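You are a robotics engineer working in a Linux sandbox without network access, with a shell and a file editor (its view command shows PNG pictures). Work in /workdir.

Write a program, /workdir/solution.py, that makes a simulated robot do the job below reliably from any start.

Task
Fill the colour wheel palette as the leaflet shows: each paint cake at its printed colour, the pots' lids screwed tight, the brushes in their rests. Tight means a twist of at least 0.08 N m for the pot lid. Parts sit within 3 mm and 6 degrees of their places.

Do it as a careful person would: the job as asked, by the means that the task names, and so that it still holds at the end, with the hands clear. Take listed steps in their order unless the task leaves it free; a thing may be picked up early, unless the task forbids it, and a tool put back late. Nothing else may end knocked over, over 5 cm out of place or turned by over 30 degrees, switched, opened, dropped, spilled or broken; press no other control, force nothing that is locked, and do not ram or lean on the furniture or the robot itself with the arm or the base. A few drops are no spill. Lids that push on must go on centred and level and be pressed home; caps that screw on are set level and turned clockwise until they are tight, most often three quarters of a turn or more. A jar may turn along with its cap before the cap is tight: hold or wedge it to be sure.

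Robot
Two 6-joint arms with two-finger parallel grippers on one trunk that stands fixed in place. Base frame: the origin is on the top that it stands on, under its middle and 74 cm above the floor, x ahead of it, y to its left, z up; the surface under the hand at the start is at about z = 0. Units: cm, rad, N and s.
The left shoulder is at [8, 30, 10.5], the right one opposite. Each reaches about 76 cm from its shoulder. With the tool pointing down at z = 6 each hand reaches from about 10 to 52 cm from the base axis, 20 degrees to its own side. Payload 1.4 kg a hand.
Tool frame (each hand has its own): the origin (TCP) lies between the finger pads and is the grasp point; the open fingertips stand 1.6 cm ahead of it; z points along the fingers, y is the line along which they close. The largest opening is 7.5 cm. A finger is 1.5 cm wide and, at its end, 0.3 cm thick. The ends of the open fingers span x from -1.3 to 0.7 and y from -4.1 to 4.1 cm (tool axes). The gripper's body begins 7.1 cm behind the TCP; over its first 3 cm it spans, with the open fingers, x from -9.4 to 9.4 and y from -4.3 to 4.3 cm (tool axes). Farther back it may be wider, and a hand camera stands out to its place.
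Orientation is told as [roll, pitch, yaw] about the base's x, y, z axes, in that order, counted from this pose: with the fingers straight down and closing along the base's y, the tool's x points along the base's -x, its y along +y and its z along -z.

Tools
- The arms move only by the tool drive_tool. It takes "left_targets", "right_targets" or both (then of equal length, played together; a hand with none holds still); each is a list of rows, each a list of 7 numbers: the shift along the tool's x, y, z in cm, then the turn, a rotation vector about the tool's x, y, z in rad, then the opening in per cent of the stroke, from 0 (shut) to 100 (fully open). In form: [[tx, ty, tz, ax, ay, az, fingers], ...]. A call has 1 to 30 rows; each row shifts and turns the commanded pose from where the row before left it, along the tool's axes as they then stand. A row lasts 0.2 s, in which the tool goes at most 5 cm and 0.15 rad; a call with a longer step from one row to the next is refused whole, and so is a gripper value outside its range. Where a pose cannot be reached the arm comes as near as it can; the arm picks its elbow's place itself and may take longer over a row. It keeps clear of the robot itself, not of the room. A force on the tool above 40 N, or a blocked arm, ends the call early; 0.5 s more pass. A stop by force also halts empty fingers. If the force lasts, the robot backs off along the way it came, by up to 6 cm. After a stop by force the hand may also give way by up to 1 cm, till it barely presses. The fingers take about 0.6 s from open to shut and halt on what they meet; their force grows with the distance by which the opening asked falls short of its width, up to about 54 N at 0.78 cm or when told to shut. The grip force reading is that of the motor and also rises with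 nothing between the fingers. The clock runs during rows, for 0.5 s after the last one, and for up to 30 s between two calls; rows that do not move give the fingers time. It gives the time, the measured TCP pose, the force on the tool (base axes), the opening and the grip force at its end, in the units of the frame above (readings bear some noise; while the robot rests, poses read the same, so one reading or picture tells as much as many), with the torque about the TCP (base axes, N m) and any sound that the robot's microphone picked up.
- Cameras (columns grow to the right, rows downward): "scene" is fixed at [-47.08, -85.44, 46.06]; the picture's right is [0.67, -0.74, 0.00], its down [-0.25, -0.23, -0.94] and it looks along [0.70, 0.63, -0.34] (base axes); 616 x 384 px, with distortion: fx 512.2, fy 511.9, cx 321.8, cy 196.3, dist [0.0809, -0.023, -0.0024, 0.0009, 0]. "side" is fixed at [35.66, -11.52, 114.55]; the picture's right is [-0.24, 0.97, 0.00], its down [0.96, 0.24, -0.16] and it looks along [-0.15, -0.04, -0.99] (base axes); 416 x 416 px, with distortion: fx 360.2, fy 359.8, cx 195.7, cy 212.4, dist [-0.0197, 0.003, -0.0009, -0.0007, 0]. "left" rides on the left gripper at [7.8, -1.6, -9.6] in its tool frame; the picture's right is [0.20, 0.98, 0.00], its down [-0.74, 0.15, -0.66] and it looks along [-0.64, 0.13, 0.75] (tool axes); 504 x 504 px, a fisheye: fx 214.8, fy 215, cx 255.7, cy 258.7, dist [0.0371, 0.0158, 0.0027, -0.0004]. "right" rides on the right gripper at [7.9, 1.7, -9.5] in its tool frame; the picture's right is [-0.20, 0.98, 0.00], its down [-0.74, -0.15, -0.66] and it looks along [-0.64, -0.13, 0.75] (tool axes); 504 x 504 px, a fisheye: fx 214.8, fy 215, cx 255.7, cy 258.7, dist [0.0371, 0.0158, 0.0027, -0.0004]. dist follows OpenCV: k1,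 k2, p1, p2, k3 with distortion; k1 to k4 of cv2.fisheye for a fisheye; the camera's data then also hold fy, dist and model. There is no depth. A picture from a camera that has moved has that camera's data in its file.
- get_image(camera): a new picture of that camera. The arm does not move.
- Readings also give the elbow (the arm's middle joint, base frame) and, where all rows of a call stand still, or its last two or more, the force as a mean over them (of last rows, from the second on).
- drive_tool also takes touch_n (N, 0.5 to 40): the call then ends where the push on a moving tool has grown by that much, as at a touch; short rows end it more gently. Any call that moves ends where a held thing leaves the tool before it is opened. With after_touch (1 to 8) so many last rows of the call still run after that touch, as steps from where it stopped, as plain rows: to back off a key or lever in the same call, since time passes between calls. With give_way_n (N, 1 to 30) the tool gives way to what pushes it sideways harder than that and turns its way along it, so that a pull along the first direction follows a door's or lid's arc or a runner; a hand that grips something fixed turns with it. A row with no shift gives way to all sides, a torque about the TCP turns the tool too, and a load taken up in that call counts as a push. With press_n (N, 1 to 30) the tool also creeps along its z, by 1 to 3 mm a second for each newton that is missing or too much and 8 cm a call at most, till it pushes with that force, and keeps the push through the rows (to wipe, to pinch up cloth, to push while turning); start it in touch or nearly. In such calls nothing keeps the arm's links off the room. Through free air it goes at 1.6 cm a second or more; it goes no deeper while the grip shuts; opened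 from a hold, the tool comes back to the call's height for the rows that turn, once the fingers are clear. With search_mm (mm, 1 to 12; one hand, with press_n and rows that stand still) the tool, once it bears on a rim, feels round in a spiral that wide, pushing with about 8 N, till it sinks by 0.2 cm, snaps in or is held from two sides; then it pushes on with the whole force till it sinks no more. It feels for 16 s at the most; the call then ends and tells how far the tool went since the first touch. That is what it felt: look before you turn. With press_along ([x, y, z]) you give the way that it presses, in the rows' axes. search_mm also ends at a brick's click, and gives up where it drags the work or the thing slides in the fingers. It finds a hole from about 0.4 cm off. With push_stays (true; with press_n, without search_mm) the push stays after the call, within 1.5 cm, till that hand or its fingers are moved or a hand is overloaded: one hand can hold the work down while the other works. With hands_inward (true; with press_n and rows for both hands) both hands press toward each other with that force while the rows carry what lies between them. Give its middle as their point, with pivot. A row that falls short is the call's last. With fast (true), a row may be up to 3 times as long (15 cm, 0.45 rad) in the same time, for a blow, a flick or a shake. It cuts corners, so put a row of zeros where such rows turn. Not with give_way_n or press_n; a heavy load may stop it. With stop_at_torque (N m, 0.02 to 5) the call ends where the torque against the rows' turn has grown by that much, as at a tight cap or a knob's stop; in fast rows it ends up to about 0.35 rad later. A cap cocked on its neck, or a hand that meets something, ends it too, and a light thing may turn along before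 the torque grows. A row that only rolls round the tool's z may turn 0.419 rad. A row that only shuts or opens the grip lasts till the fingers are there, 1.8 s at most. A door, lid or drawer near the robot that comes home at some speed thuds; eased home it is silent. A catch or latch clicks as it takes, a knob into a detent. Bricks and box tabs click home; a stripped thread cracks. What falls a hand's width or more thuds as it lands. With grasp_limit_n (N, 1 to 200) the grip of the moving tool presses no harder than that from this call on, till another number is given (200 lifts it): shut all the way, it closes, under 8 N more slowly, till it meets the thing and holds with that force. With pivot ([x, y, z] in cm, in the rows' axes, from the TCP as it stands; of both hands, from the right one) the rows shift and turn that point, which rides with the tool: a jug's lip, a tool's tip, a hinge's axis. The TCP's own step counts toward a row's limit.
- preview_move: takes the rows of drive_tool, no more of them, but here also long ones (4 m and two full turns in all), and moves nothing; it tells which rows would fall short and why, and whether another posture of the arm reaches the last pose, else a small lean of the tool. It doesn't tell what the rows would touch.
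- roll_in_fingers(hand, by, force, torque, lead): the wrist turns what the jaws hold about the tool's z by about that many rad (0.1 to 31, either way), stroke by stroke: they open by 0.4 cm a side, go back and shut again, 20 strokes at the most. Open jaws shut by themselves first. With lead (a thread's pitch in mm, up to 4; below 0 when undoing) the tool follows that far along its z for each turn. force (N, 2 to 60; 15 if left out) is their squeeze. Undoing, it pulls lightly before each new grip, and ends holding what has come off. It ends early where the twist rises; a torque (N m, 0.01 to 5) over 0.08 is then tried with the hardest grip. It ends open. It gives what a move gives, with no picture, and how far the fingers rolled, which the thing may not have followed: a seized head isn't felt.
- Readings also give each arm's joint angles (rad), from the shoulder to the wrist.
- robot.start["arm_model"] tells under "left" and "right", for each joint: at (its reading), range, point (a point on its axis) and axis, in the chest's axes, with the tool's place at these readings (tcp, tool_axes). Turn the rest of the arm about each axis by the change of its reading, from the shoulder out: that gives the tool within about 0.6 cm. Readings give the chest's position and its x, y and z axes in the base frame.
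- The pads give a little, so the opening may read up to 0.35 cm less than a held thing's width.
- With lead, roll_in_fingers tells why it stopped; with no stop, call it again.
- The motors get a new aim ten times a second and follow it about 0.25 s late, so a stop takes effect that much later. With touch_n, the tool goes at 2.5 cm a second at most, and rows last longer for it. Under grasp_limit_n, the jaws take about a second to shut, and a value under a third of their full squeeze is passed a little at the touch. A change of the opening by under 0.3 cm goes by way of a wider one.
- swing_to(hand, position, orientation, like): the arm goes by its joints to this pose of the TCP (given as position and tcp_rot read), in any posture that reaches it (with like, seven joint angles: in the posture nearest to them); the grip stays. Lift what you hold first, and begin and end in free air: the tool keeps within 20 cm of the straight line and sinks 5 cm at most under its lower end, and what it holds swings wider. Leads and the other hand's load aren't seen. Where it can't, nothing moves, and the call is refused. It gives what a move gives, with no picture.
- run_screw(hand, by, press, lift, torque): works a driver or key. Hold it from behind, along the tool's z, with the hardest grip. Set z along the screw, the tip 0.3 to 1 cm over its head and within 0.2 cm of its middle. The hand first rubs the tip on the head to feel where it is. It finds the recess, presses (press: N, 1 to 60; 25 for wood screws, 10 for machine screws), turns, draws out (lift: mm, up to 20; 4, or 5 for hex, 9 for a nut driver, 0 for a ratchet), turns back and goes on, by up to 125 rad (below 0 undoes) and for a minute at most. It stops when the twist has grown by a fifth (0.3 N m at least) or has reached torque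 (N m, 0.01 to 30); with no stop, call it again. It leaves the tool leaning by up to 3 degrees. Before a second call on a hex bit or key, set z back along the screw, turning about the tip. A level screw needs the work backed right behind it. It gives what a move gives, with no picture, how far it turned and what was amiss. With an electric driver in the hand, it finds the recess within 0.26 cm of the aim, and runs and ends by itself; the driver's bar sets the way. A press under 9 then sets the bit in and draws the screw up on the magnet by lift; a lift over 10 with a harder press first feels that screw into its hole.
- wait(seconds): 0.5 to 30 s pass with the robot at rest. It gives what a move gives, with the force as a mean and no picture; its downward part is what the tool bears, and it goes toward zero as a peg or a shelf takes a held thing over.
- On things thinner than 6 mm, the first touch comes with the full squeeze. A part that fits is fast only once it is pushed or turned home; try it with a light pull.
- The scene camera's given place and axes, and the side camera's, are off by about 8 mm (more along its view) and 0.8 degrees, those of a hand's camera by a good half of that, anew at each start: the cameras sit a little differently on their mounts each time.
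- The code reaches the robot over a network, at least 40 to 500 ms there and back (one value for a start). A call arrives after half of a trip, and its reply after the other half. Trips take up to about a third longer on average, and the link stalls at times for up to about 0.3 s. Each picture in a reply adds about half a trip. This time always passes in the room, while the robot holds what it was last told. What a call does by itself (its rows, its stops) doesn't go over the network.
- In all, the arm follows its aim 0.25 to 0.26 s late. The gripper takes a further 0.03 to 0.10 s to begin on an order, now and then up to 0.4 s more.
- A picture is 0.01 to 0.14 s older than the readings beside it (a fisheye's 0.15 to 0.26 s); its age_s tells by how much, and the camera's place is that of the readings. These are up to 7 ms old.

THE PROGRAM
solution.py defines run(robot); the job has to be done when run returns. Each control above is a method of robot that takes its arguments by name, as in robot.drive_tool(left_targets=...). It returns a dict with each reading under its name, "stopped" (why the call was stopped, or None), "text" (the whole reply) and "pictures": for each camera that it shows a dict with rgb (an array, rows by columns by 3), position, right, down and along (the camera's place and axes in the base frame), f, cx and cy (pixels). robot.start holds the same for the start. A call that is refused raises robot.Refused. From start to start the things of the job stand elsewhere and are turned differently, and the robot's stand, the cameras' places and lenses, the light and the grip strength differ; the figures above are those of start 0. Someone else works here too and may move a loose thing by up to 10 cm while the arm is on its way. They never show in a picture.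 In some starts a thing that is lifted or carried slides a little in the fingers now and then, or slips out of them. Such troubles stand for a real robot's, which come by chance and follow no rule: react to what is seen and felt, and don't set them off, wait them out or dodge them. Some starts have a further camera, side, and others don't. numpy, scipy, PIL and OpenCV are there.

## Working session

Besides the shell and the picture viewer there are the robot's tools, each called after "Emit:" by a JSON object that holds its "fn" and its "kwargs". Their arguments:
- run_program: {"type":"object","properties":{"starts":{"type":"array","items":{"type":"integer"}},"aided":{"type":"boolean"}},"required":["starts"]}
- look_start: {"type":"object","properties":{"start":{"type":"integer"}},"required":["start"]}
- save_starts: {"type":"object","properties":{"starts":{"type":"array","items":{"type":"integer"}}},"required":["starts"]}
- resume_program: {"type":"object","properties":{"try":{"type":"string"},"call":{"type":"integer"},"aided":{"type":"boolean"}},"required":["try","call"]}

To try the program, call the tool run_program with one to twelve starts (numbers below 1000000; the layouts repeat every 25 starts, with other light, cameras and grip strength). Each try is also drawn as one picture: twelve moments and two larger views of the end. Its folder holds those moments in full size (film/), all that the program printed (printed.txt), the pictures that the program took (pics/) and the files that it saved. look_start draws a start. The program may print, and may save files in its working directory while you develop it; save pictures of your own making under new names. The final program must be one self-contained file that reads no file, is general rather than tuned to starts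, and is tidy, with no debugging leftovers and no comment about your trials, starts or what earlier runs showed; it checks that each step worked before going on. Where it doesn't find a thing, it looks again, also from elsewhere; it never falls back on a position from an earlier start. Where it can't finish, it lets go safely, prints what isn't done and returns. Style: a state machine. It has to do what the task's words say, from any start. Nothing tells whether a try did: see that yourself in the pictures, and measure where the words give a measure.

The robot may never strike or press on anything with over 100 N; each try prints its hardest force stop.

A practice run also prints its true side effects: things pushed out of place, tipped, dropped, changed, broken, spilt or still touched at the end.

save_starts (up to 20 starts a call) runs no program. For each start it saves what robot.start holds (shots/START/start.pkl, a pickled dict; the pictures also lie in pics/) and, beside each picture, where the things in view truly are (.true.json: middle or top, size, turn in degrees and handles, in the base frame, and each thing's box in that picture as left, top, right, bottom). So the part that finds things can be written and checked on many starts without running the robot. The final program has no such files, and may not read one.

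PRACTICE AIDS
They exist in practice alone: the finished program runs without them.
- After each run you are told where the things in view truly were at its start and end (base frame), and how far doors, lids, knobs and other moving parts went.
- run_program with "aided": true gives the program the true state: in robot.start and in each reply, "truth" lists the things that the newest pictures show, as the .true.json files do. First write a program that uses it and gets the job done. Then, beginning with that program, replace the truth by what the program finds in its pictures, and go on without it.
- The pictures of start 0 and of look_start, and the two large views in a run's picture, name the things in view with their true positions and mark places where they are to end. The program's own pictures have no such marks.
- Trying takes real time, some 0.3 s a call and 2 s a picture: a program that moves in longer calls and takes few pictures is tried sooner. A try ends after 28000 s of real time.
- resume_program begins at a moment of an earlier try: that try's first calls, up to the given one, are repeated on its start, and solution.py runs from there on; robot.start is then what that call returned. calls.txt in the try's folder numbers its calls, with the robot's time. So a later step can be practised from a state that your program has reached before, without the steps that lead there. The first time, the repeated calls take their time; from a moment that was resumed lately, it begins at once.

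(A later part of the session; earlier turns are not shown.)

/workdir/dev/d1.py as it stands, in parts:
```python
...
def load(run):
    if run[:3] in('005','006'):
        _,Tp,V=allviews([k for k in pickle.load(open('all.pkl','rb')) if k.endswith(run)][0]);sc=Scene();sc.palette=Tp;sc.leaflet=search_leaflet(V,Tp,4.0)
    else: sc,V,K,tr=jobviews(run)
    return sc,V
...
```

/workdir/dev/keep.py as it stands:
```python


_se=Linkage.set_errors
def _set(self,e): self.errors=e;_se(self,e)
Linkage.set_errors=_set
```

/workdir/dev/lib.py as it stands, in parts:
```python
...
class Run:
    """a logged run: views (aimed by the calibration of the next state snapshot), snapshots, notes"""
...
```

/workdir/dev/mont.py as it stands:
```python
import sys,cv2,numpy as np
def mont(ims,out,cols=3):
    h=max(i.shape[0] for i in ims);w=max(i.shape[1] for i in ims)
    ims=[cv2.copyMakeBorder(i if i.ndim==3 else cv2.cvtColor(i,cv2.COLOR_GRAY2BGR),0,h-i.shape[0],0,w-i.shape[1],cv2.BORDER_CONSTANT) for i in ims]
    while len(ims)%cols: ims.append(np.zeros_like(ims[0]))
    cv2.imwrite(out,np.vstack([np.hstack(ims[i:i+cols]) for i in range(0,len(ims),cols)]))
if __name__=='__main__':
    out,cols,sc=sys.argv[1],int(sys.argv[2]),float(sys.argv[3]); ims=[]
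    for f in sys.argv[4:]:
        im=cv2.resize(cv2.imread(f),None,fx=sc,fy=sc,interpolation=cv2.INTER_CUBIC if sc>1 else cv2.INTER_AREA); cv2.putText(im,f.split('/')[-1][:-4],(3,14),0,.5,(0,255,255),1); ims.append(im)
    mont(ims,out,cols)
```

```bash
cd /workdir; cat > dev/t90.py <<'E'
import json,glob,numpy as np,re,sys,cv2
def pics(d):
    calls={int(l.split()[0]):(float(l.split()[1]),l.split()[3]) for l in open('/workdir/runs/%s/calls.txt'%d) if l.split()[0].isdigit()}
    ims=[n for n in sorted(calls) if calls[n][1]=='get_image']
    fs=sorted([f for f in glob.glob('/workdir/runs/%s/pics/*.json'%d) if '/000_' not in f],key=lambda f:int(re.findall(r'/(\d+)_',f)[-1]))
    return [(n,calls[n][0],f) for n,f in zip(ims,fs)]
if __name__=='__main__':
    P=pics(sys.argv[1])
    if sys.argv[2]=='l':
        for k,(n,t,f) in enumerate(P):
            if float(sys.argv[3])<t<float(sys.argv[4]):
                j=json.load(open(f));print(k,n,int(t),f.split('_')[-1][0],np.round(j['position']).astype(int),end=' | ')
    else:
        ims=[]
        for k in map(int,sys.argv[3].split(',')):
            im=cv2.imread(P[k][2].replace('.json','.png'))[:400];im=(255*(im/255)**.75).astype('u1');cv2.putText(im,'%d t%d'%(k,P[k][1]),(5,18),0,.6,(0,255,255),2);ims.append(im)
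        while len(ims)%3: ims.append(ims[0]*0)
        cv2.imwrite('/workdir/v/a.png',np.vstack([np.hstack(ims[i:i+3]) for i in range(0,len(ims),3)]))
E
python dev/t90.py 025_start211 l 880 1750; echo; echo; python dev/t90.py 025_start202 l 640 1300
```

```text
122 541 880 r [ 44 -18  16] | 123 544 883 r [ 44 -18  15] | 124 598 994 r [ 42 -11  17] | 125 601 1002 r [ 68 -24   6] | 126 608 1015 r [ 62 -28   6] | 127 611 1023 r [ 16 -35  19] | 128 614 1029 r [ 45 -58  20] | 129 618 1044 r [-14 -17  17] | 130 624 1060 l [21 43 21] | 131 627 1066 l [39 34 25] | 132 630 1072 l [44 12 20] | 133 633 1080 l [-8 15 26] | 134 636 1085 l [ 6 18 21] | 135 641 1094 r [ 57 -40  20] | 136 644 1100 r [ 37 -49  22] | 137 647 1107 r [  7 -14  23] | 138 651 1119 r [-11  -3  21] | 139 655 1147 r [35 -2 20] | 140 658 1160 r [ 52 -15  22] | 141 661 1166 r [ 39 -11  18] | 142 664 1173 r [ 24 -16  19] | 143 667 1179 r [ 31 -15  18] | 144 670 1192 r [ 32 -13  19] | 145 673 1203 r [ 25 -16  22] | 146 676 1216 r [ 42 -13  19] | 147 679 1229 r [ 35 -19  14] | 148 682 1234 r [ 43 -21  19] | 149 685 1241 r [ 29 -34  21] | 150 688 1255 r [19  4 22] | 151 691 1270 r [  7 -18  23] | 152 694 1290 r [29 -8 19] | 153 697 1299 r [21 -1 19] | 154 700 1308 r [ -3 -24  16] | 155 703 1324 r [34 -8  7] | 156 707 1332 r [37 -9 18] | 157 710 1343 r [51 -7 20] | 158 713 1349 r [42  1 19] | 159 716 1355 r [34 -2 25] | 160 719 1365 r [58 -8 19] | 161 722 1371 r [ 51 -16  25] | 162 725 1376 r [ 51 -16  25] | 163 728 1386 r [51 -6 20] | 164 731 1395 r [ 39 -11  18] | 165 734 1402 r [40 -9 15] | 166 745 1422 r [13 -8 10] | 167 751 1431 r [14 -2 14] | 168 755 1438 r [11  0 18] | 169 758 1443 r [19  4 22] | 170 761 1448 r [23  8 22] | 171 764 1453 r [ 16 -20  20] | 172 767 1459 r [ 6  4 16] | 173 770 1465 r [30  6 17] | 174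 773 1471 r [ 15 -18  21] | 175 776 1477 r [ 0 15 19] | 176 779 1483 r [22 21 21] | 177 782 1489 r [-5  8 27] | 178 785 1494 r [ 9 17 21] | 179 788 1502 r [ 57 -40  19] | 180 791 1509 r [22  2 26] | 181 794 1520 r [37  4 21] | 182 797 1527 r [ 9  6 18] | 183 800 1532 r [19 -5 17] | 184 803 1537 r [14  7 22] | 185 806 1547 r [24 -9 16] | 186 809 1553 r [13 -8 17] | 187 812 1559 r [24 -9 16] | 188 815 1564 r [11 -3 17] | 189 818 1570 r [19  4 21] | 190 821 1582 r [37  4 21] | 191 824 1588 r [28 15 18] | 192 827 1595 r [25 15 23] | 193 830 1608 r [ 25 -10  21] | 194 833 1620 r [ 2 -4 23] | 195 836 1635 r [ 6 17 22] | 196 839 1646 r [12 10 19] | 197 842 1651 r [ 0 15 19] | 198 845 1665 r [19  4 21] | 199 848 1669 r [19  4 21] | 200 851 1674 r [34 -3 19] | 201 855 1689 r [14  8 22] | 202 858 1694 r [19 10 15] | 203 861 1700 r [11 -1 24] | 204 864 1705 r [ 7  7 20] | 205 867 1711 r [  2 -13  21] | 206 870 1719 r [22 21 21] | 207 873 1724 r [42  9 26] | 208 876 1731 r [-5  8 27] | 209 879 1740 r [ -2 -19  21] | 210 882 1747 r [ 6 17 22] | 

88 395 669 r [ 29 -18  17] | 89 400 674 r [ 29 -18  16] | 90 404 678 r [ 29 -18  19] | 91 407 687 r [ 70 -29   6] | 92 414 699 r [ 67 -31   8] | 93 417 705 r [ 51 -50  21] | 94 420 710 r [ 22 -47  20] | 95 423 717 r [ 53 -21  17] | 96 426 722 r [ 57 -40  20] | 97 429 727 r [ 42 -71  19] | 98 433 741 r [-17 -20  24] | 99 437 752 r [58 -8 19] | 100 440 756 r [58 -8 19] | 101 443 761 r [ 54 -53  18] | 102 446 767 r [ 57 -25  12] | 103 457 786 r [ 18 -16  12] | 104 462 790 r [ 18 -16  11] | 105 466 794 r [ 18 -16  11] | 106 468 796 r [ 18 -16  10] | 107 471 798 r [ 19 -15  10] | 108 474 800 r [ 18 -16  10] | 109 477 803 r [ 19 -16  13] | 110 480 807 r [ 59 -24  11] | 111 491 826 r [ 16 -18  11] | 112 496 832 r [ 16 -18  10] | 113 498 833 r [ 16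 -18  10] | 114 501 836 r [ 16 -18  10] | 115 504 840 r [ 16 -18  13] | 116 507 843 r [ 41 -34  15] | 117 515 857 r [ 41 -26  13] | 118 519 861 r [ 41 -26  13] | 119 523 864 r [ 41 -26  13] | 120 527 868 r [ 41 -26  13] | 121 530 871 r [ 41 -26  13] | 122 535 878 r [ 41 -26  16] | 123 538 882 r [ 49 -38  15] | 124 548 898 r [ 36 -32  14] | 125 553 903 r [ 36 -31  13] | 126 558 909 r [ 36 -31  17] | 127 561 913 r [ 44 -31  11] | 128 569 925 r [ 45 -29  16] | 129 573 929 r [ 44 -28  15] | 130 575 930 r [ 44 -29  15] | 131 614 1012 r [ 40 -20  17] | 132 617 1016 r [ 48 -37  10] | 133 625 1029 r [ 39 -35  13] | 134 629 1032 r [ 39 -35  13] | 135 672 1118 r [ 36 -32  15] | 136 675 1123 r [ 33 -27  17] | 137 678 1134 r [ 30 -21  21] | 138 681 1146 r [35 -2 20] | 139 684 1151 r [31 -8 23] | 140 687 1165 r [ 48 -29  21] | 141 691 1179 r [58 -8 19] | 142 694 1185 r [ 32 -37  21] | 143 697 1190 r [ 23 -20  24] | 144 700 1201 r [38  1 17] | 145 703 1207 r [ 45 -13  21] | 146 706 1214 r [29  1 23] | 147 709 1224 r [ 49 -22  22] | 148 712 1232 r [39  1 14] | 149 720 1248 r [ 49 -12  17] | 150 734 1273 l [34 -1 13] | 151 743 1286 l [34  0 11] | 
```

```bash
cd /workdir; python dev/t90.py 025_start211 v 124,125,126,127,128,135,140,155,165; cp v/a.png v/b.png; python dev/t90.py 025_start202 v 91,92,93,96,99,100,101,102,141
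```

```text
(no output)
```

View /workdir/v/b.png

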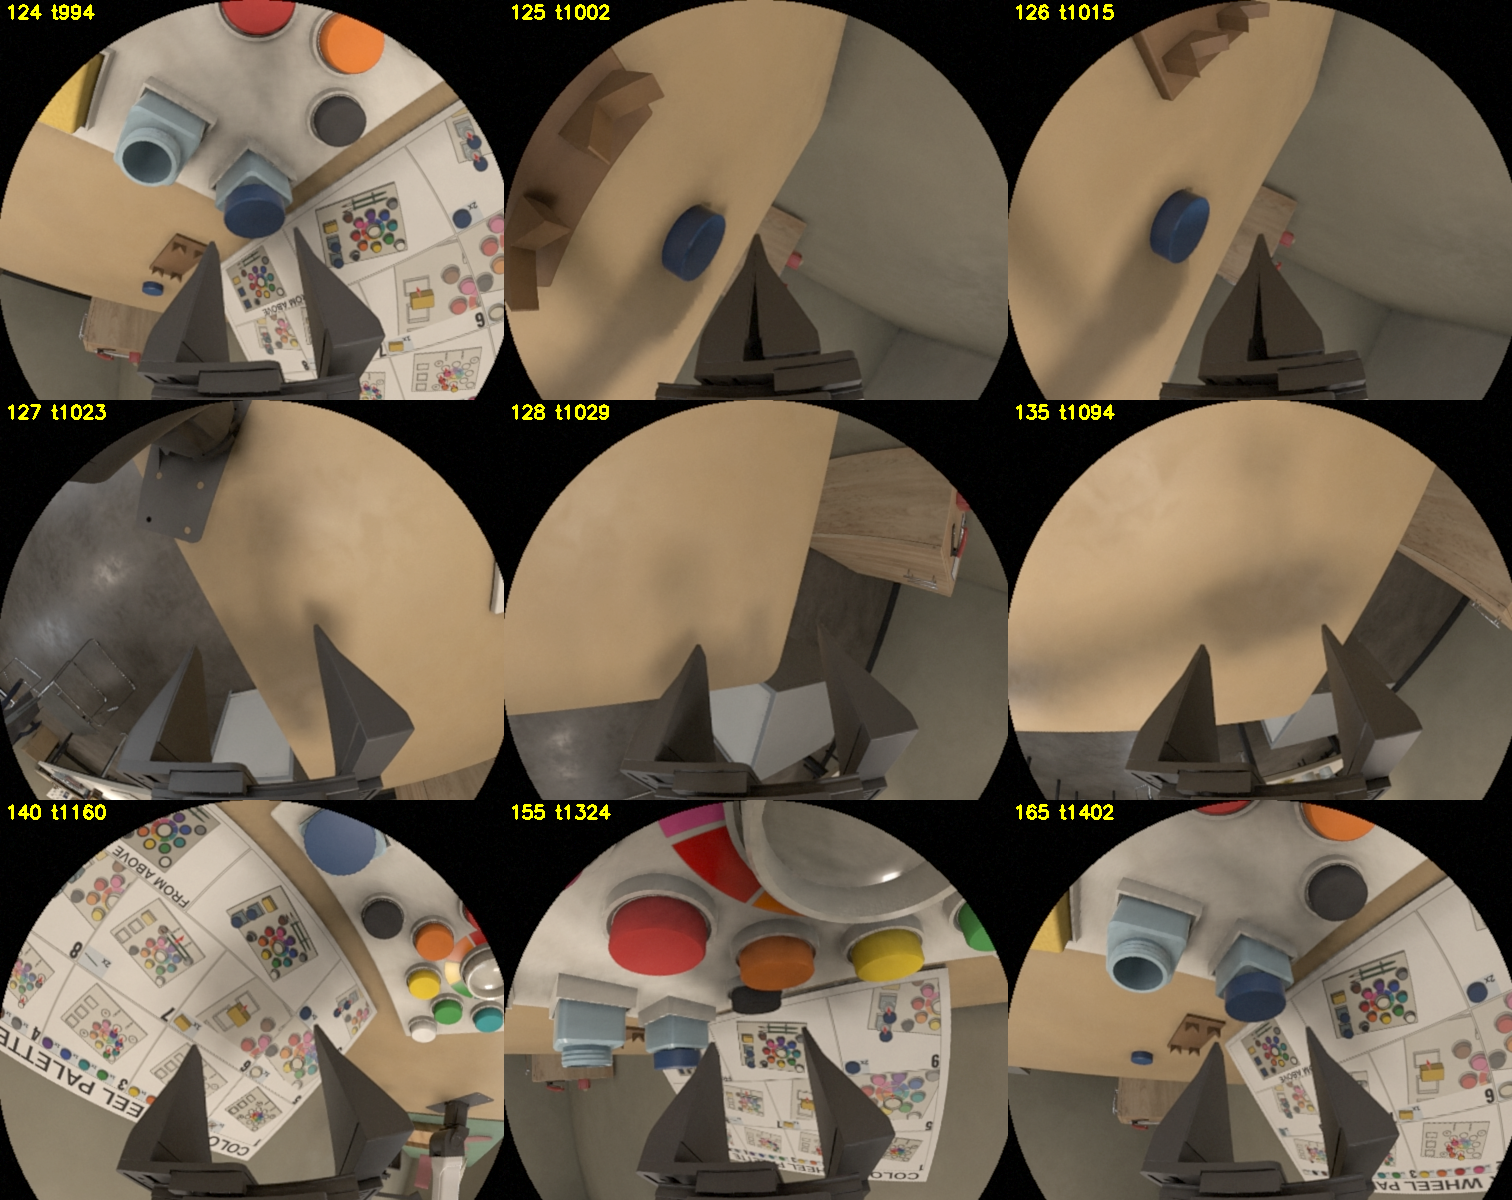

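View /workdir/v/a.png

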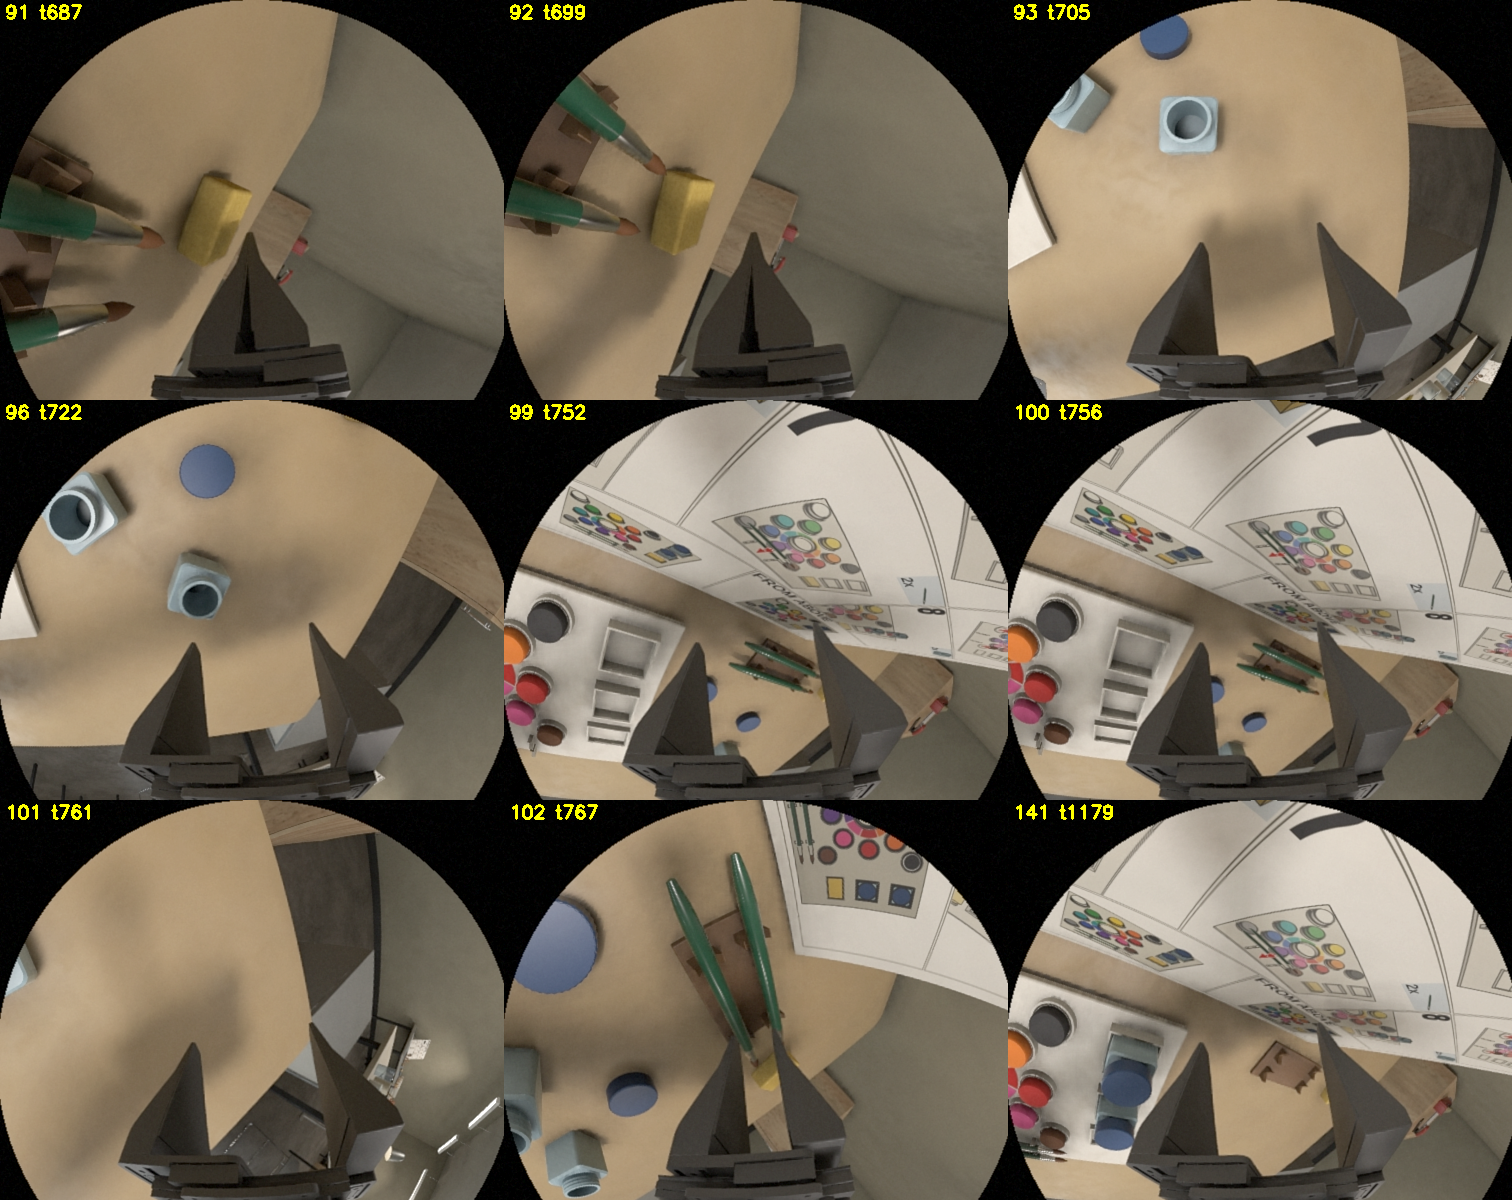

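```bash
cd /workdir; cat src/i_parts.py; cat dev/lib.py | head -60; python - <<'E'
import pickle,glob
for d in sorted(glob.glob('/workdir/runs/022_start*')):
    L=pickle.load(open(d+'/log.pkl','rb')) if 0 else None
E
```

```text
# ------------------------------------------------------------------ finding the parts

def edge_field(above):
    """The direction of the edges in an overhead picture, as doubled angles, at most 1 long."""
    level = np.log(above.rgb + 15)
    across, along = [cv2.Sobel(level, cv2.CV_32F, 1 - k, k) / 8 for k in (0, 1)]
    field = ((across + 1j * along) ** 2).sum(-1)
    return field / (cv2.dilate(abs(field), np.ones((3, 3))) + 0.001) * above.shown


def outline_guesses(view, kind, floor):
    """Poses at which a picture shows the outline of a part's top."""
    above = Overhead(view, floor + kind.height, 0.22)
    lines = kind.shape.lines[kind.shape.lines[:, 0, 2] > kind.height - 0.1]
    if kind is POT:
        lines = lines[norm(lines[:, 0, :2]) < 1.5]
    points, normals = lines[:, 0] @ (1, 1j, 0), lines[:, 2] @ (1, 1j, 0)
    field, offsets = edge_field(above), above.offsets(abs(points).max() + 0.4)
    yaws = np.radians(np.arange(0, 180, 12)) if kind is SPONGE else np.zeros(1)
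    scores = []
    for spin in np.exp(1j * yaws):
        near = np.exp(-(abs(offsets[..., None] - spin * points) / 0.16) ** 2)
        scores.append(above.match(field, (near * np.conj(spin * normals) ** 2).sum(-1)).real)
    best = np.argmax(scores, 0)
    return [flat(*above.points[at][:2], floor, yaws[best[at]]) for at in above.peaks(np.max(scores, 0), 0.35, 1.5, 30)]


def brush_guesses(view, height):
    """Poses at which a picture shows a dark green bar."""
    above = Overhead(view, height, 0.18)
    red, green, blue = np.moveaxis(np.log(above.rgb + 12), -1, 0)
    field = np.clip(green - 0.75 * red - 0.25 * blue, -0.2, 0.3) * above.shown
    offsets, yaws, scores = above.offsets(6.5), np.radians(np.arange(0, 180, 5)), []
    for spin in np.exp(-1j * yaws):
        along, across = (offsets * spin).real, (offsets * spin).imag
        bar, *sides = [(abs(along) < 6) * (abs(across - aside) < 0.35) * 1.0 for aside in (0.0, 1.15, -1.15)]
        scores.append(np.minimum(*[above.match(field, bar - side).real for side in sides]))
    best = np.argmax(scores, 0)
    return [flat(*above.points[at][:2], height, yaws[best[at]]) for at in above.peaks(np.max(scores, 0), 0.03, 1.4, 6)]


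def brush_colours(view, places, blockers, xs, offsets):
    """For like poses of a brush: how green and how red some lines along its axis are, and which bits are in sight."""
    middle = places[len(places) // 2]
    across = unit(np.cross((1, 0, 0), carry(inv(middle), view.eye)))
    lines = np.outer(xs, (1, 0, 0)) + np.array(offsets)[:, None, None] * across
    shown = view.shows(carry(middle, lines), 0.05).all(0)
    if blockers is not None:
        shown &= ~blockers.hide(view.eye, carry(middle, lines[0]))
    colours = np.log(view.colours(view.pixels(np.array([carry(places, line) for line in lines]))) + 12)
    return colours @ (-0.75, 1, -0.25), colours @ (1, -1, 0), shown


def brush_bands(view, place, blockers, xs):
    """Along a brush: running sums of how much each bit looks like its green handle and its red-brown bristles."""
    green, red, shown = brush_colours(view, place[None], blockers, xs, (0.0, 0.15, -0.15, 0.9, -0.9))
    own, beside = green[:3, 0].mean(0), green[3:, 0].max(0)
    handle = np.median(np.r_[own[shown & (own > beside + 0.1)], beside.min()])
    bands = np.array([(own - beside) / np.maximum(0.45 * (handle - beside), 0.06),
                      (red[:3, 0].mean(0) - red[3:, 0].mean(0)) / 0.07])
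    nearness = np.sqrt(norm(view.eye - place[:3, 3]) / norm(view.eye - carry(place, np.outer(xs, (1, 0, 0)))))
    return np.cumsum(np.clip(2.5 * (bands - 1), -1, 1) * shown * nearness, 1) * (xs[1] - xs[0])


def along_brush(views, place, blockers, farthest, loyalty=0.0):
    """Slide a brush along its axis, either way round, till its colours suit the pictures.

    Gives its pose, its score and its lead over the other way round; loyalty is the start that the given way has.
    """
    xs, shifts, ways = np.arange(-18, 18.01, 0.1), np.arange(-farthest, farthest + 0.01, 0.05), np.array([[1], [-1]])
    scores = -0.3 * abs(shifts) / farthest - loyalty * (ways < 0)
    for view in np.atleast_1d(views):
        eye = carry(inv(place), view.eye)
        green, red = brush_bands(view, place, blockers, xs)
        tail, collar, root, tip = [shifts + ways * x + radius * (shifts + ways * x - eye[0]) / norm(eye[1:]) - 0.05
                                   for x, radius in BRUSH_BANDS]
        scores += ways * (np.interp(collar, xs, green) - np.interp(tail, xs, green))
        scores += ways * (np.interp(tip, xs, red) - np.interp(root, xs, red))
    way, shift = np.unravel_index(scores.argmax(), scores.shape)
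    return place @ flat(shifts[shift], 0, 0, way * math.pi), scores.max(), np.ptp(scores.max(1))


def fit_brush(view, place, blockers, rough):
    """Fit a brush; one that is seen for the first time has to show which end is which."""
    starts = spread_round(place, y=(0.4 if rough else 1.0, 0.1), yaw=(0.08, 0.01))
    green, _, shown = brush_colours(view, starts, blockers, np.arange(-12, 12.1, 0.4), (0.0, 0.3, -0.3, 0.75, -0.75))
    axis = starts[(np.clip(green[:3].mean(0) - green[3:].max(0) - 0.05, 0.0, 0.5) @ shown).argmax()]
    start, score, lead = along_brush(view, axis, blockers, *((7.0, 0.0) if rough else (4.5, 1.3)))
    if score < (6.0 if rough else 3.0) or rough and lead < 1.0:
        return Fit(place)
    return fit_shape(view, BRUSH.shape, start, [0.03, 0.4, 0.3, 0.001, 0.01, 0.08], blockers, 4.0)


def refit(view, kind, place, blockers, rough=False):
    """Fit a part that rests at about the given pose."""
    if kind is BRUSH:
        return fit_brush(view, place, blockers, rough)
    if rough:
        starts = spread_round(place, x=(0.6, 0.3), y=(0.6, 0.3), yaw=(0.8, 0.1)) if kind is POT else place[None]
    else:
        starts = spread_round(place, x=(1.2, 0.2), y=(1.2, 0.2), z=(0.6, 0.6))
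    slack = [0.5, 0.5, 0.3 if rough else 0.5, 0.01, 0.01, 0.001 if kind.round else 0.2]
    return best_fit(view, kind.shape, starts, slack, blockers, 4.0, 2 if rough else 3)


def against_table(colours, table):
    """Colours as logs against the table's: brightness, red over green, blue over green."""
    red, green, blue = np.moveaxis(np.log((colours + 8) / (table + 8)), -1, 0)
    return np.stack([(red + green + blue) / 3, red - green, blue - green], -1)


def colour_of(view, kind, place, blockers):
    """A part's colour against that of the table round it, or None."""
    if kind is BRUSH:
        face = np.outer(np.linspace(-6, 4.5, 22), (1, 0, 0))
    else:
        radii, height = ((1.9, 2.05), 3.6) if kind is POT else ((0.4, 0.8, 1.15), kind.height)
        face = np.concatenate([outline(r, r, r)[0] for r in radii]) + height * UP
    aside = np.array([5.5, 7.0] if kind is BRUSH else [2.0, 3.0, 4.5]) + kind.width / 2
    ground = np.concatenate([outline(r, r, r, 0.8)[0] for r in aside]) + place[:3, 3] * (1, 1, 0)
    ground = view.colours(view.pixels(ground[view.shows(ground, 0.4) & ~blockers.hide(view.eye, ground, 0.3)]))
    wood = (ground[:, :2] + 8 > (1.08, 1.05) * (ground[:, 1:] + 8)).all(1)
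    face = carry(place, face)
    face = view.colours(view.pixels(face[view.shows(face)]))
    if len(face) < 8 or wood.sum() < max(8, 0.35 * len(wood)):
        return None
    return against_table(np.median(face, 0), np.median(ground[wood], 0))


class Spot:
    """A loose part that was seen somewhere; a fallen one may lie in any way, also on the palette."""

    def __init__(self, kind, place, colour, coarse, fallen=False):
        self.kind, self.place, self.colour, self.coarse = kind, place, colour, coarse
        self.weight, self.trust, self.fallen, self.fumbles = coarse ** -2, 1.0, fallen, 0

    @property
    def middle(self):
        return carry(self.place, self.kind.middle)

    @property
    def astray(self):
        """Whether it has to be set down level on the table before it is taken to its place."""
        lies_level = self.kind is BRUSH and min(abs(self.place[2, 3] - z) for z in (BRUSH.floor, REST_HEIGHT)) < 0.01
        return self.fallen and not lies_level

    def solids(self):
        return self.kind.shape.solids_at(self.place)

    def overlaps(self, other):
        """Whether two sightings are too near each other to be two things."""
        return Solids(self.solids()).gap(other.middle[None])[0] < (1.3 if self.kind is other.kind is BRUSH else 0.4)

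    def unlike(self, name):
        hue = 0.11 if self.kind is LID else 0.075
        return norm((self.colour - self.kind.colours[name]) / (0.2 if self.kind is CAKE else 0.3, hue, hue))

    def merge(self, other):
        if other.coarse < 1.4 * self.coarse:
            self.place, self.coarse = other.place, other.coarse
        self.colour = np.average([self.colour, other.colour], 0, [self.weight, other.weight])
        self.weight, self.trust = self.weight + other.weight, min(self.trust + 1, 2.5)


def detect(view, blockers):
    """All parts that a picture shows standing on the table."""
    guesses = [(kind, place) for kind in (CAKE, LID, POT, DISH, SPONGE) for place in outline_guesses(view, kind, 0.0)]
    guesses += [(BRUSH, place) for place in brush_guesses(view, STAND_HEIGHT)]
    found, spots = [], []
    for kind, place in guesses:
        middle = carry(place, kind.middle)[None]
        colour = colour_of(view, kind, place, blockers)
        if colour is None or blockers.gap(middle)[0] < 1.0 or blockers.hide(view.eye, middle + 0.8 * UP)[0]:
            continue
        spot = Spot(kind, place, colour, grain(view.eye, middle[0]))
        if min(map(spot.unlike, kind.colours)) < 3.6:
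            fit = refit(view, kind, place, blockers, True)
            if fit.share > 0.62 and fit.count > 24:
                spot.place = level(fit.place, place[2, 3])
                found.append((fit.share + 0.2 * (kind is POT), spot))
    for _, spot in sorted(found, key=lambda item: -item[0]):
        taken = Solids([item for other in spots for item in other.solids()])
        top = spot.place[:3, 3] + spot.kind.height * UP
        if taken.gap(spot.middle[None])[0] > 0.8 and not taken.hide(view.eye, top[None], -0.2)[0]:
            spots.append(spot)
    return spots


def fit_held(view, kind, hold, way):
    """Fit a part in the fingers, where it was taken or has slid to; also tells whether it has swung round."""
    frame, taken = flat(0, 0, 0, way), view.tool @ hold

    def fit(swing, starts, prior):
        slack = abs(frame[:3, :3]) @ np.array([(0.25, 0.004), (0.05, swing), (0.25, 0.004 if kind.round else 0.04)])
        return best_fit(view, kind.shape, starts @ inv(frame), slack.T.ravel(), None, 2.5, 4, prior, -0.05)

    kept = fit(0.06 if kind is BRUSH else 0.02, spread_round(taken @ frame, x=(0.9, 0.12), z=(0.6, 0.2)), taken)
    if kind is BRUSH and kept.share > 0.45:
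        place, score, _ = along_brush(view, kept.place, None, 4.5, 1.5)
        kept.place = place if score > 2.0 else kept.place
    if kept.share > 0.8:
        return kept, False
    middle = pose(kind.middle)
    swings = taken @ frame @ middle @ pose(rotation=about(1, (-0.6, -0.4, -0.2, 0.2, 0.4, 0.6)))
    swung = best_of(fit(0.06, spread_round(swing, x=(1.0, 0.2), z=(0.8, 0.2)) @ inv(middle), None) for swing in swings)
    return (swung, True) if swung.merit > kept.merit + 0.12 and swung.count > 1.15 * kept.count + 3 else (kept, False)


def fit_seated(views, kind, seat, blockers):
    """Fit a part that is taken to sit in its place, with no more than its play there."""
    slack = [0.03 if kind is BRUSH else 0.1, 0.1, 0.12 if kind is LID else 0.05, 0.005, 0.005, 0.02]
    if kind is BRUSH:
        seat, score, _ = along_brush(views, seat, blockers, 4.5, 1.3)
        if score < 2.0 * len(views):
            return Fit(seat)
    starts = spread_round(seat, x=(2 * slack[0], 0.2 if kind is BRUSH else 0.1), y=(0.2, 0.1))
    return best_fit(views, kind.shape, starts, slack, blockers, 2.5, 2, seat)


def fit_fallen(views, kind, starts, blockers, keep=3, lean=0.15):
    """Fit a part that may lie in any way."""
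    upright = abs(starts[0, 2, :3])
    slack = np.r_[0.55 - 0.15 * upright, np.maximum(0.15 * upright, lean) * (1, 1, 0.01 if kind.round else 1)]
    slack = [0.1, 0.5, 0.4, 0.001, 0.08, 0.08] if kind is BRUSH else slack
    return best_fit(views, kind.shape, starts, slack, blockers, 4.0, keep)


def fit_askew(views, kind, seat, blockers):
    """Fit a part that has caught on the rim of its place."""
    middle = pose(kind.middle)
    leans = [(0.0, 0.0)] + [(tilt * math.cos(way), tilt * math.sin(way))
                            for tilt in (0.17, 0.36) for way in np.arange(8) * math.pi / 4]
    if kind is BRUSH:
        leans = [(0.0, tilt) for tilt in (-0.1, 0.0, 0.1)]
    around = spread_round(seat @ middle @ flat(0, 0, 0.5), x=(1.2, 0.2), y=(1.2, 0.2))
    return best_of(fit_fallen(views, kind, around @ pose(rotation=turn((*lean, 0.0))) @ inv(middle), blockers, 1)
                   for lean in leans)
import sys,glob,pickle,json,time; sys.path.insert(0,'/workdir/dev')
for _f in sorted(glob.glob('/workdir/src/[a-z]_*.py')): exec(compile(open(_f).read(),_f,'exec'))
exec(open('/workdir/dev/keep.py').read())
import geo
from mont import mont
from xlib import rpy
np.set_printoptions(linewidth=200,suppress=True,precision=3)
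def draw(v,items,box=None,s=2,gam=.8):
    x0,y0,x1,y1=box or (0,0,504,340)
    im=cv2.resize((255*(np.clip(v.rgb,0,255)[max(y0,0):y1,max(x0,0):x1,::-1]/255)**gam).astype('u1'),None,fx=s,fy=s,interpolation=cv2.INTER_CUBIC)
    for sh,T in items:
        P=carry(T,sh.edges(carry(inv(T),v.eye))[:,0])
        for u in v.pixels(P): cv2.circle(im,tuple(((u-[max(x0,0),max(y0,0)]+.5)*s-.5).round().astype(int).tolist()),1 if s>=2 else 0,(0,0,255),-1)
    return im
def around(v,p,r=45):
    u=v.pixels(np.array(p,float)).astype(int); return (u[0]-r,u[1]-r,u[0]+r,u[1]+r)
def rawviews(run):
    L=pickle.load(open(run+'/log.pkl','rb'));fs=[f for f in sorted(glob.glob(run+'/pics/*.png')) if '/000_' not in f];out=[];last=L[0][2];K={s:Linkage(s) for s in SIDES}
    for n,kw,r in L:
        if n in('drive_tool','wait','roll_in_fingers'): last=r
        if n=='get_image':
            p=geo.load(fs[len(out)]);s=kw['camera']
            v=View(p,s,K[s],K[s].joints(reading_pose(last,s)),last[s+'_opening']);v.read=last;v.pic=p;v.file=fs[len(out)];out.append(v)
    return L[0][2],out,K
def allviews(run):
    tr,Tp,L=pickle.load(open('/workdir/dev/all.pkl','rb'))[run];out=[]
    for d in L: v=View.__new__(View);v.__dict__.update(d);out.append(v)
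    return tr,Tp,out
def look(v,p,half=4.5,n=400,gam=.7,items=(),raw=True):
    p=np.array(p,float);z=unit(p-v.eye);x=unit(np.cross(z,UP));y=np.cross(z,x);g=np.linspace(-half,half,n)
    uv=v.pixels(p+g[None,:,None]*x+g[:,None,None]*y).astype('f4')
    im=cv2.remap(np.asarray(v.pic['rgb'],'f4') if raw else v.rgb,uv,None,cv2.INTER_LANCZOS4);im=(255*(np.clip(im,0,255)[...,::-1]/255)**gam).astype('u1').copy()
    for sh,T in items:
        P=carry(T,sh.edges(carry(inv(T),v.eye))[:,0] if hasattr(sh,'edges') else sh)-v.eye;P=P*(norm(p-v.eye)/(P@z))[:,None]
        for a,b in zip(P@x,P@y): cv2.circle(im,(int(round((a+half)/2/half*(n-1))),int(round((b+half)/2/half*(n-1)))),1,(0,0,255),-1)
    return im
def save(ims,cols=4): mont(ims,'/workdir/v/a.png',cols)
def ortho(v,T,x0,x1,y0,y1,z,s=40,gam=.7,grid=1):
    a,b=np.meshgrid(np.arange(x0,x1,1/s),np.arange(y1,y0,-1/s));P=carry(T,np.stack([a,b,a*0+z],-1))
    im=cv2.remap(np.asarray(v.pic['rgb'],'f4'),v.pixels(P).astype('f4'),None,cv2.INTER_LANCZOS4);im=(255*(np.clip(im,0,255)[...,::-1]/255)**gam).astype('u1').copy()
    if grid:
        for x in range(math.ceil(x0),math.ceil(x1),grid):
            cv2.putText(im,str(x),(int((x-x0)*s)-6,12),0,.4,(0,0,255),1)
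            for y in range(math.ceil(y0),math.ceil(y1),grid): cv2.circle(im,(int((x-x0)*s),int((y1-y)*s)),1,(0,0,255),-1)
        for y in range(math.ceil(y0),math.ceil(y1),grid): cv2.putText(im,str(y),(0,int((y1-y)*s)+4),0,.4,(0,0,255),1)
    return im
def jobviews(run):
    run='/workdir/runs/'+run;st,V,K=rawviews(run);J=pickle.load(open(run+'/job.pkl','rb'))
    for s in K: K[s].lens=J['link'][s][0];K[s].set_errors(J['link'][s][1])
    for v in V: v.aim(K[v.side])
    sc=Scene();sc.palette=J['palette'];sc.leaflet=J['leaflet']
    L=pickle.load(open(run+'/log.pkl','rb'));tr={}
    for n,kw,r in L:
        for t in (r or {}).get('truth',[]): tr[t['name'],tuple(t['centre'])]=t
    return sc,V,K,list(tr.values())
class Run:
    """a logged run: views (aimed by the calibration of the next state snapshot), snapshots, notes"""
    def __init__(s,name):
        s.dir=glob.glob('/workdir/runs/'+name+'*')[0];s.L=L=pickle.load(open(s.dir+'/log.pkl','rb'))
        fs=[f for f in sorted(glob.glob(s.dir+'/pics/*.png'),key=lambda f:int(f.split('/')[-1].split('_')[0])) if '/000_' not in f];s.states=[kw for n,kw,r in L if n=='state'];s.notes=[kw for n,kw,r in L if n=='note']
```

```bash
cd /workdir; cat src/i_z_fallen.py | sed -n 1,151p; cd dev; cat > t91.py <<'E'
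from lib import *
o=[]
for d in sorted(glob.glob('/workdir/runs/022_start*')):
    R=Run(d.split('/')[-1]);ts=[x['at'] for n,k,x in R.log if isinstance(x,dict) and 'at' in x];o.append((d[-3:],ts[0],ts[-1],len(ts)))
t0=min(x[1] for x in o)
for x in o: print(x[0],int(x[1]-t0),int(x[2]-t0),x[3])
E
timeout 100 python t91.py
```

```text
# ------------------------------------------------------------------ finding a part that fell

PAN_COLOUR = (0.4, -0.13, 0.2)


def likeness(colours, own):
    """How well colours pass for a part's own, in light or shade."""
    own = np.asarray(own)
    depth = np.clip(colours[..., 1:] @ own[1:] / (own[1:] @ own[1:]), 0.7, 1.3)
    hue = norm(colours[..., 1:] - depth[..., None] * own[1:]) / (0.09 + 0.14 * norm(own[1:]))
    shade = np.maximum(abs(colours[..., 0] - own[0] + 0.2) - 0.5, 0) / 0.25
    return np.exp(-0.5 * (hue ** 2 + shade ** 2))


def skin_of(kind):
    """Points all over a part, with their normals and whether they belong to a cake's pan."""
    _, a, b, corner, low, high = kind.shape.solids[0]
    ring, normals = outline(a, b, corner, 0.7)
    rows = [(point * size + z * UP, way * UP, kind is CAKE and way < 0)
            for z, way in ((low, -1), (high, 1)) for size in (0.35, 0.75) for point in ring[::2]]
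    rows += [(point + share * high * UP, normal, False)
             for point, normal in zip(ring, normals) for share in (0.48, 0.8)]
    return [np.array(column) for column in zip(*rows)]


def attitudes(kind, leaning):
    """The ways in which a part can lie on the table, or also lean on something, with how unlikely each is."""
    if kind.round:
        tilts = (0, 90, 180) + (20, 42, 66, 115, 140, 160) * leaning
        return [(about(2, yaw) @ about(1, math.radians(tilt)), tilt % 90 > 0) for tilt in tilts
                for yaw in np.radians(np.arange(0, 360, 15 if tilt == 90 else 30) if tilt % 180 else [0])]
    rests = [(np.eye(3), 180), (about(0, math.pi / 2), 180), (about(1, math.pi / 2), 180)]
    if kind is POT:
        rests = [(np.eye(3), 90), (about(1, math.pi), 90), (about(1, math.pi / 2), 360)]
    leans = [np.eye(3)] + [about(axis, angle) for axis in (0, 1) for angle in (-0.4, 0.4)] * leaning
    return [(about(2, yaw) @ lean @ rest, k > 0) for rest, period in rests for k, lean in enumerate(leans)
            for yaw in np.radians(np.arange(0, period, 30 if k else 15))]


class Hunt:
    """The search of one picture for a part that may lie in any way, on the table or on the palette."""

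    def __init__(self, view, kind, colour, ground, blockers):
        self.view, self.kind, self.colour, self.ground, self.blockers = view, kind, colour, ground, blockers
        self.above, self.skin = Overhead(view, 1.2, 0.2), skin_of(kind)
        self.body = np.concatenate([carry(frame, outline(a, b, corner, 0.5)[0] + z * UP)
                                    for frame, a, b, corner, *ends in kind.shape.solids for z in ends])
        points = self.above.points[::8, ::8][self.above.shown[::8, ::8]] * (1, 1, 0)
        points = points[~ground.hide(view.eye, points, 0.5) & ~blockers.hide(view.eye, points, 0.5)]
        self.table = np.median(view.colours(view.pixels(points)), 0) if len(points) > 10 else None

    def suspects(self, near):
        """What the picture shows that may be the part, the likeliest first."""
        if self.table is None:
            return []
        if self.kind is BRUSH:
            found = [BrushSuspect(self, place) for height in (0.5, 2.2) for place in brush_guesses(self.view, height)
                     if self.blockers.gap(place[None, :3, 3])[0] > 0.0]
            return sorted(found, key=lambda suspect: -suspect.score)
        colours = against_table(self.above.rgb, self.table)
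        field = likeness(colours, self.colour)
        if self.kind is CAKE:
            on_table = self.ground.gap(self.above.points, 1.0) > 0.5
            field = np.maximum(field, 0.6 * likeness(colours, PAN_COLOUR) * on_table)
        field, size = (field * self.above.shown).astype(np.float32), self.kind.width / Overhead.STEP
        score = cv2.GaussianBlur(field, (0, 0), 0.22 * size) - cv2.GaussianBlur(field, (0, 0), 0.75 * size)
        peaks = self.above.peaks(score, 0.08, 2.0, 60)
        points = np.array([self.above.points[at] for at in peaks]).reshape(-1, 3)
        taken = self.blockers.hide(self.view.eye, points, -0.3) | (self.blockers.gap(points) < 0.3)
        promise = np.array([score[at] for at in peaks]) * np.exp(-norm(points - near) / 20) * np.where(taken, 0.3, 1.0)
        return sorted((Suspect(self, points[k]) for k in np.argsort(-promise)[:4]), key=lambda suspect: -suspect.score)

    def alike(self, places, points, weights, colour):
        """For like poses: how much some points of the part look like a colour."""
        sample = carry(places[len(places) // 2], points)
        weights = weights * self.view.shows(sample) * ~self.blockers.hide(self.view.eye, sample)
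        colours = against_table(self.view.colours(self.view.pixels(carry(places, points))), self.table)
        return likeness(colours, colour) @ weights, weights.sum()

    def coat(self, places):
        """For like poses: how well the part's colour fills its outline and ends there."""
        points, normals, pan = self.skin
        eye = carry(inv(places[len(places) // 2]), self.view.eye)
        facing = np.maximum((unit(eye - points) * normals).sum(1) - 0.15, 0)
        own, painted = self.alike(places, points, facing * ~pan, self.colour)
        pale, bare = self.alike(places, points[pan], facing[pan], PAN_COLOUR) if pan.any() else (0.0, 0.0)
        sight = unit(eye - self.kind.middle)
        across = np.linalg.svd(sight[None])[2][1:]
        outward = about(2, np.arange(20) * math.pi / 10)[:, :2, 0] @ across
        rim = self.body[(outward @ self.body.T).argmax(1)] + 0.45 * outward
        spill, around = self.alike(places, rim, np.ones(len(rim)), self.colour)
        return (own - 0.3 * (bare - pale)) / (painted + 1.5) - 1.2 * spill / (around + 2)

    def lay(self, point, rotations):
        """For each attitude: the part's likeliest pose near the line of sight through a point, and its score."""
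        view, kind = self.view, self.kind
        sight = (view.eye - point) / (view.eye - point)[2]
        line = point + (np.arange(8.0, 0.0, -0.1) - point[2])[:, None] * sight
        floor = np.max((line[:, 2] - 1.15) * (self.ground.gap(line - 0.9 * UP) < 0), initial=0.0)
        reach = (0.55 * kind.width, 0.09 * kind.width)
        grid, places, scores = spread_round(np.eye(4), x=reach, y=reach)[:, :3, 3], [], []
        for rotation in rotations:
            middle = rotation @ kind.middle
            height = floor + middle[2] - (self.body @ rotation[2]).min()
            tries = pose(point + (height - point[2]) * sight - middle + grid, rotation)
            step, shown, _ = edge_steps(view, kind.shape, tries, self.blockers)
            score = (step * shown).sum(1) / (shown.sum(1) + 10) + 0.6 * self.coat(tries)
            places.append(tries[score.argmax()])
            scores.append(score.max())
        return np.array(places), np.array(scores)

    def refine(self, place, leans):
        fit = fit_fallen(self.view, self.kind, place[None], self.blockers, 1, 0.15 if leans else 0.03)
        return fit.place, fit.evidence / (14 * self.kind.width) + 0.6 * self.coat(fit.place[None])[0]


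class Suspect:
    """A patch that may be a fallen part, with what the pictures so far say of the way it lies."""

    def __init__(self, hunt, point):
        crowded = bool(hunt.ground.gap(point[None])[0] < hunt.kind.width / 2 + 1.2)
        self.rotations, self.leans = map(np.array, zip(*attitudes(hunt.kind, crowded)))
        self.sights = []
        self.add(hunt, point)

    def add(self, hunt, point):
        self.sights.append((hunt, *hunt.lay(point, self.rotations)))
        rough = np.mean([scores for _, _, scores in self.sights], 0) - 0.04 * self.leans
        found = []
        for k in np.argsort(-rough)[:8]:
            places, scores = zip(*[seen.refine(laid[k], self.leans[k]) for seen, laid, _ in self.sights])
            found.append((np.mean(scores) - 0.06 * self.leans[k], places[-1]))
        self.score, self.place = max(found, key=lambda item: item[0])


class BrushSuspect:
    """A green bar that may be a fallen brush; pictures from several sides tell how high it lies."""

    def __init__(self, hunt, place):
        fit = fit_brush(hunt.view, place, hunt.blockers, True)
        self.views, self.place, self.score = [hunt.view], fit.place, fit.share

    def add(self, hunt, point):
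        self.views.append(hunt.view)
        sight = unit(self.views[0].eye - point)
        starts = spread_round(self.place, y=(0.3, 0.15), pitch=(0.15, 0.05), yaw=(0.15, 0.025))
        starts = np.concatenate([shifted(starts, way * sight) for way in np.arange(-2.1, 2.2, 0.3)])
        fit = fit_fallen(self.views, BRUSH, starts, hunt.blockers)
        self.place, self.score = fit.place, fit.shareTraceback (most recent call last):
  File "/workdir/dev/t91.py", line 4, in <module>
    R=Run(d.split('/')[-1]);ts=[x['at'] for n,k,x in R.log if isinstance(x,dict) and 'at' in x];o.append((d[-3:],ts[0],ts[-1],len(ts)))
                                                     ^^^^^
AttributeError: 'Run' object has no attribute 'log'
```

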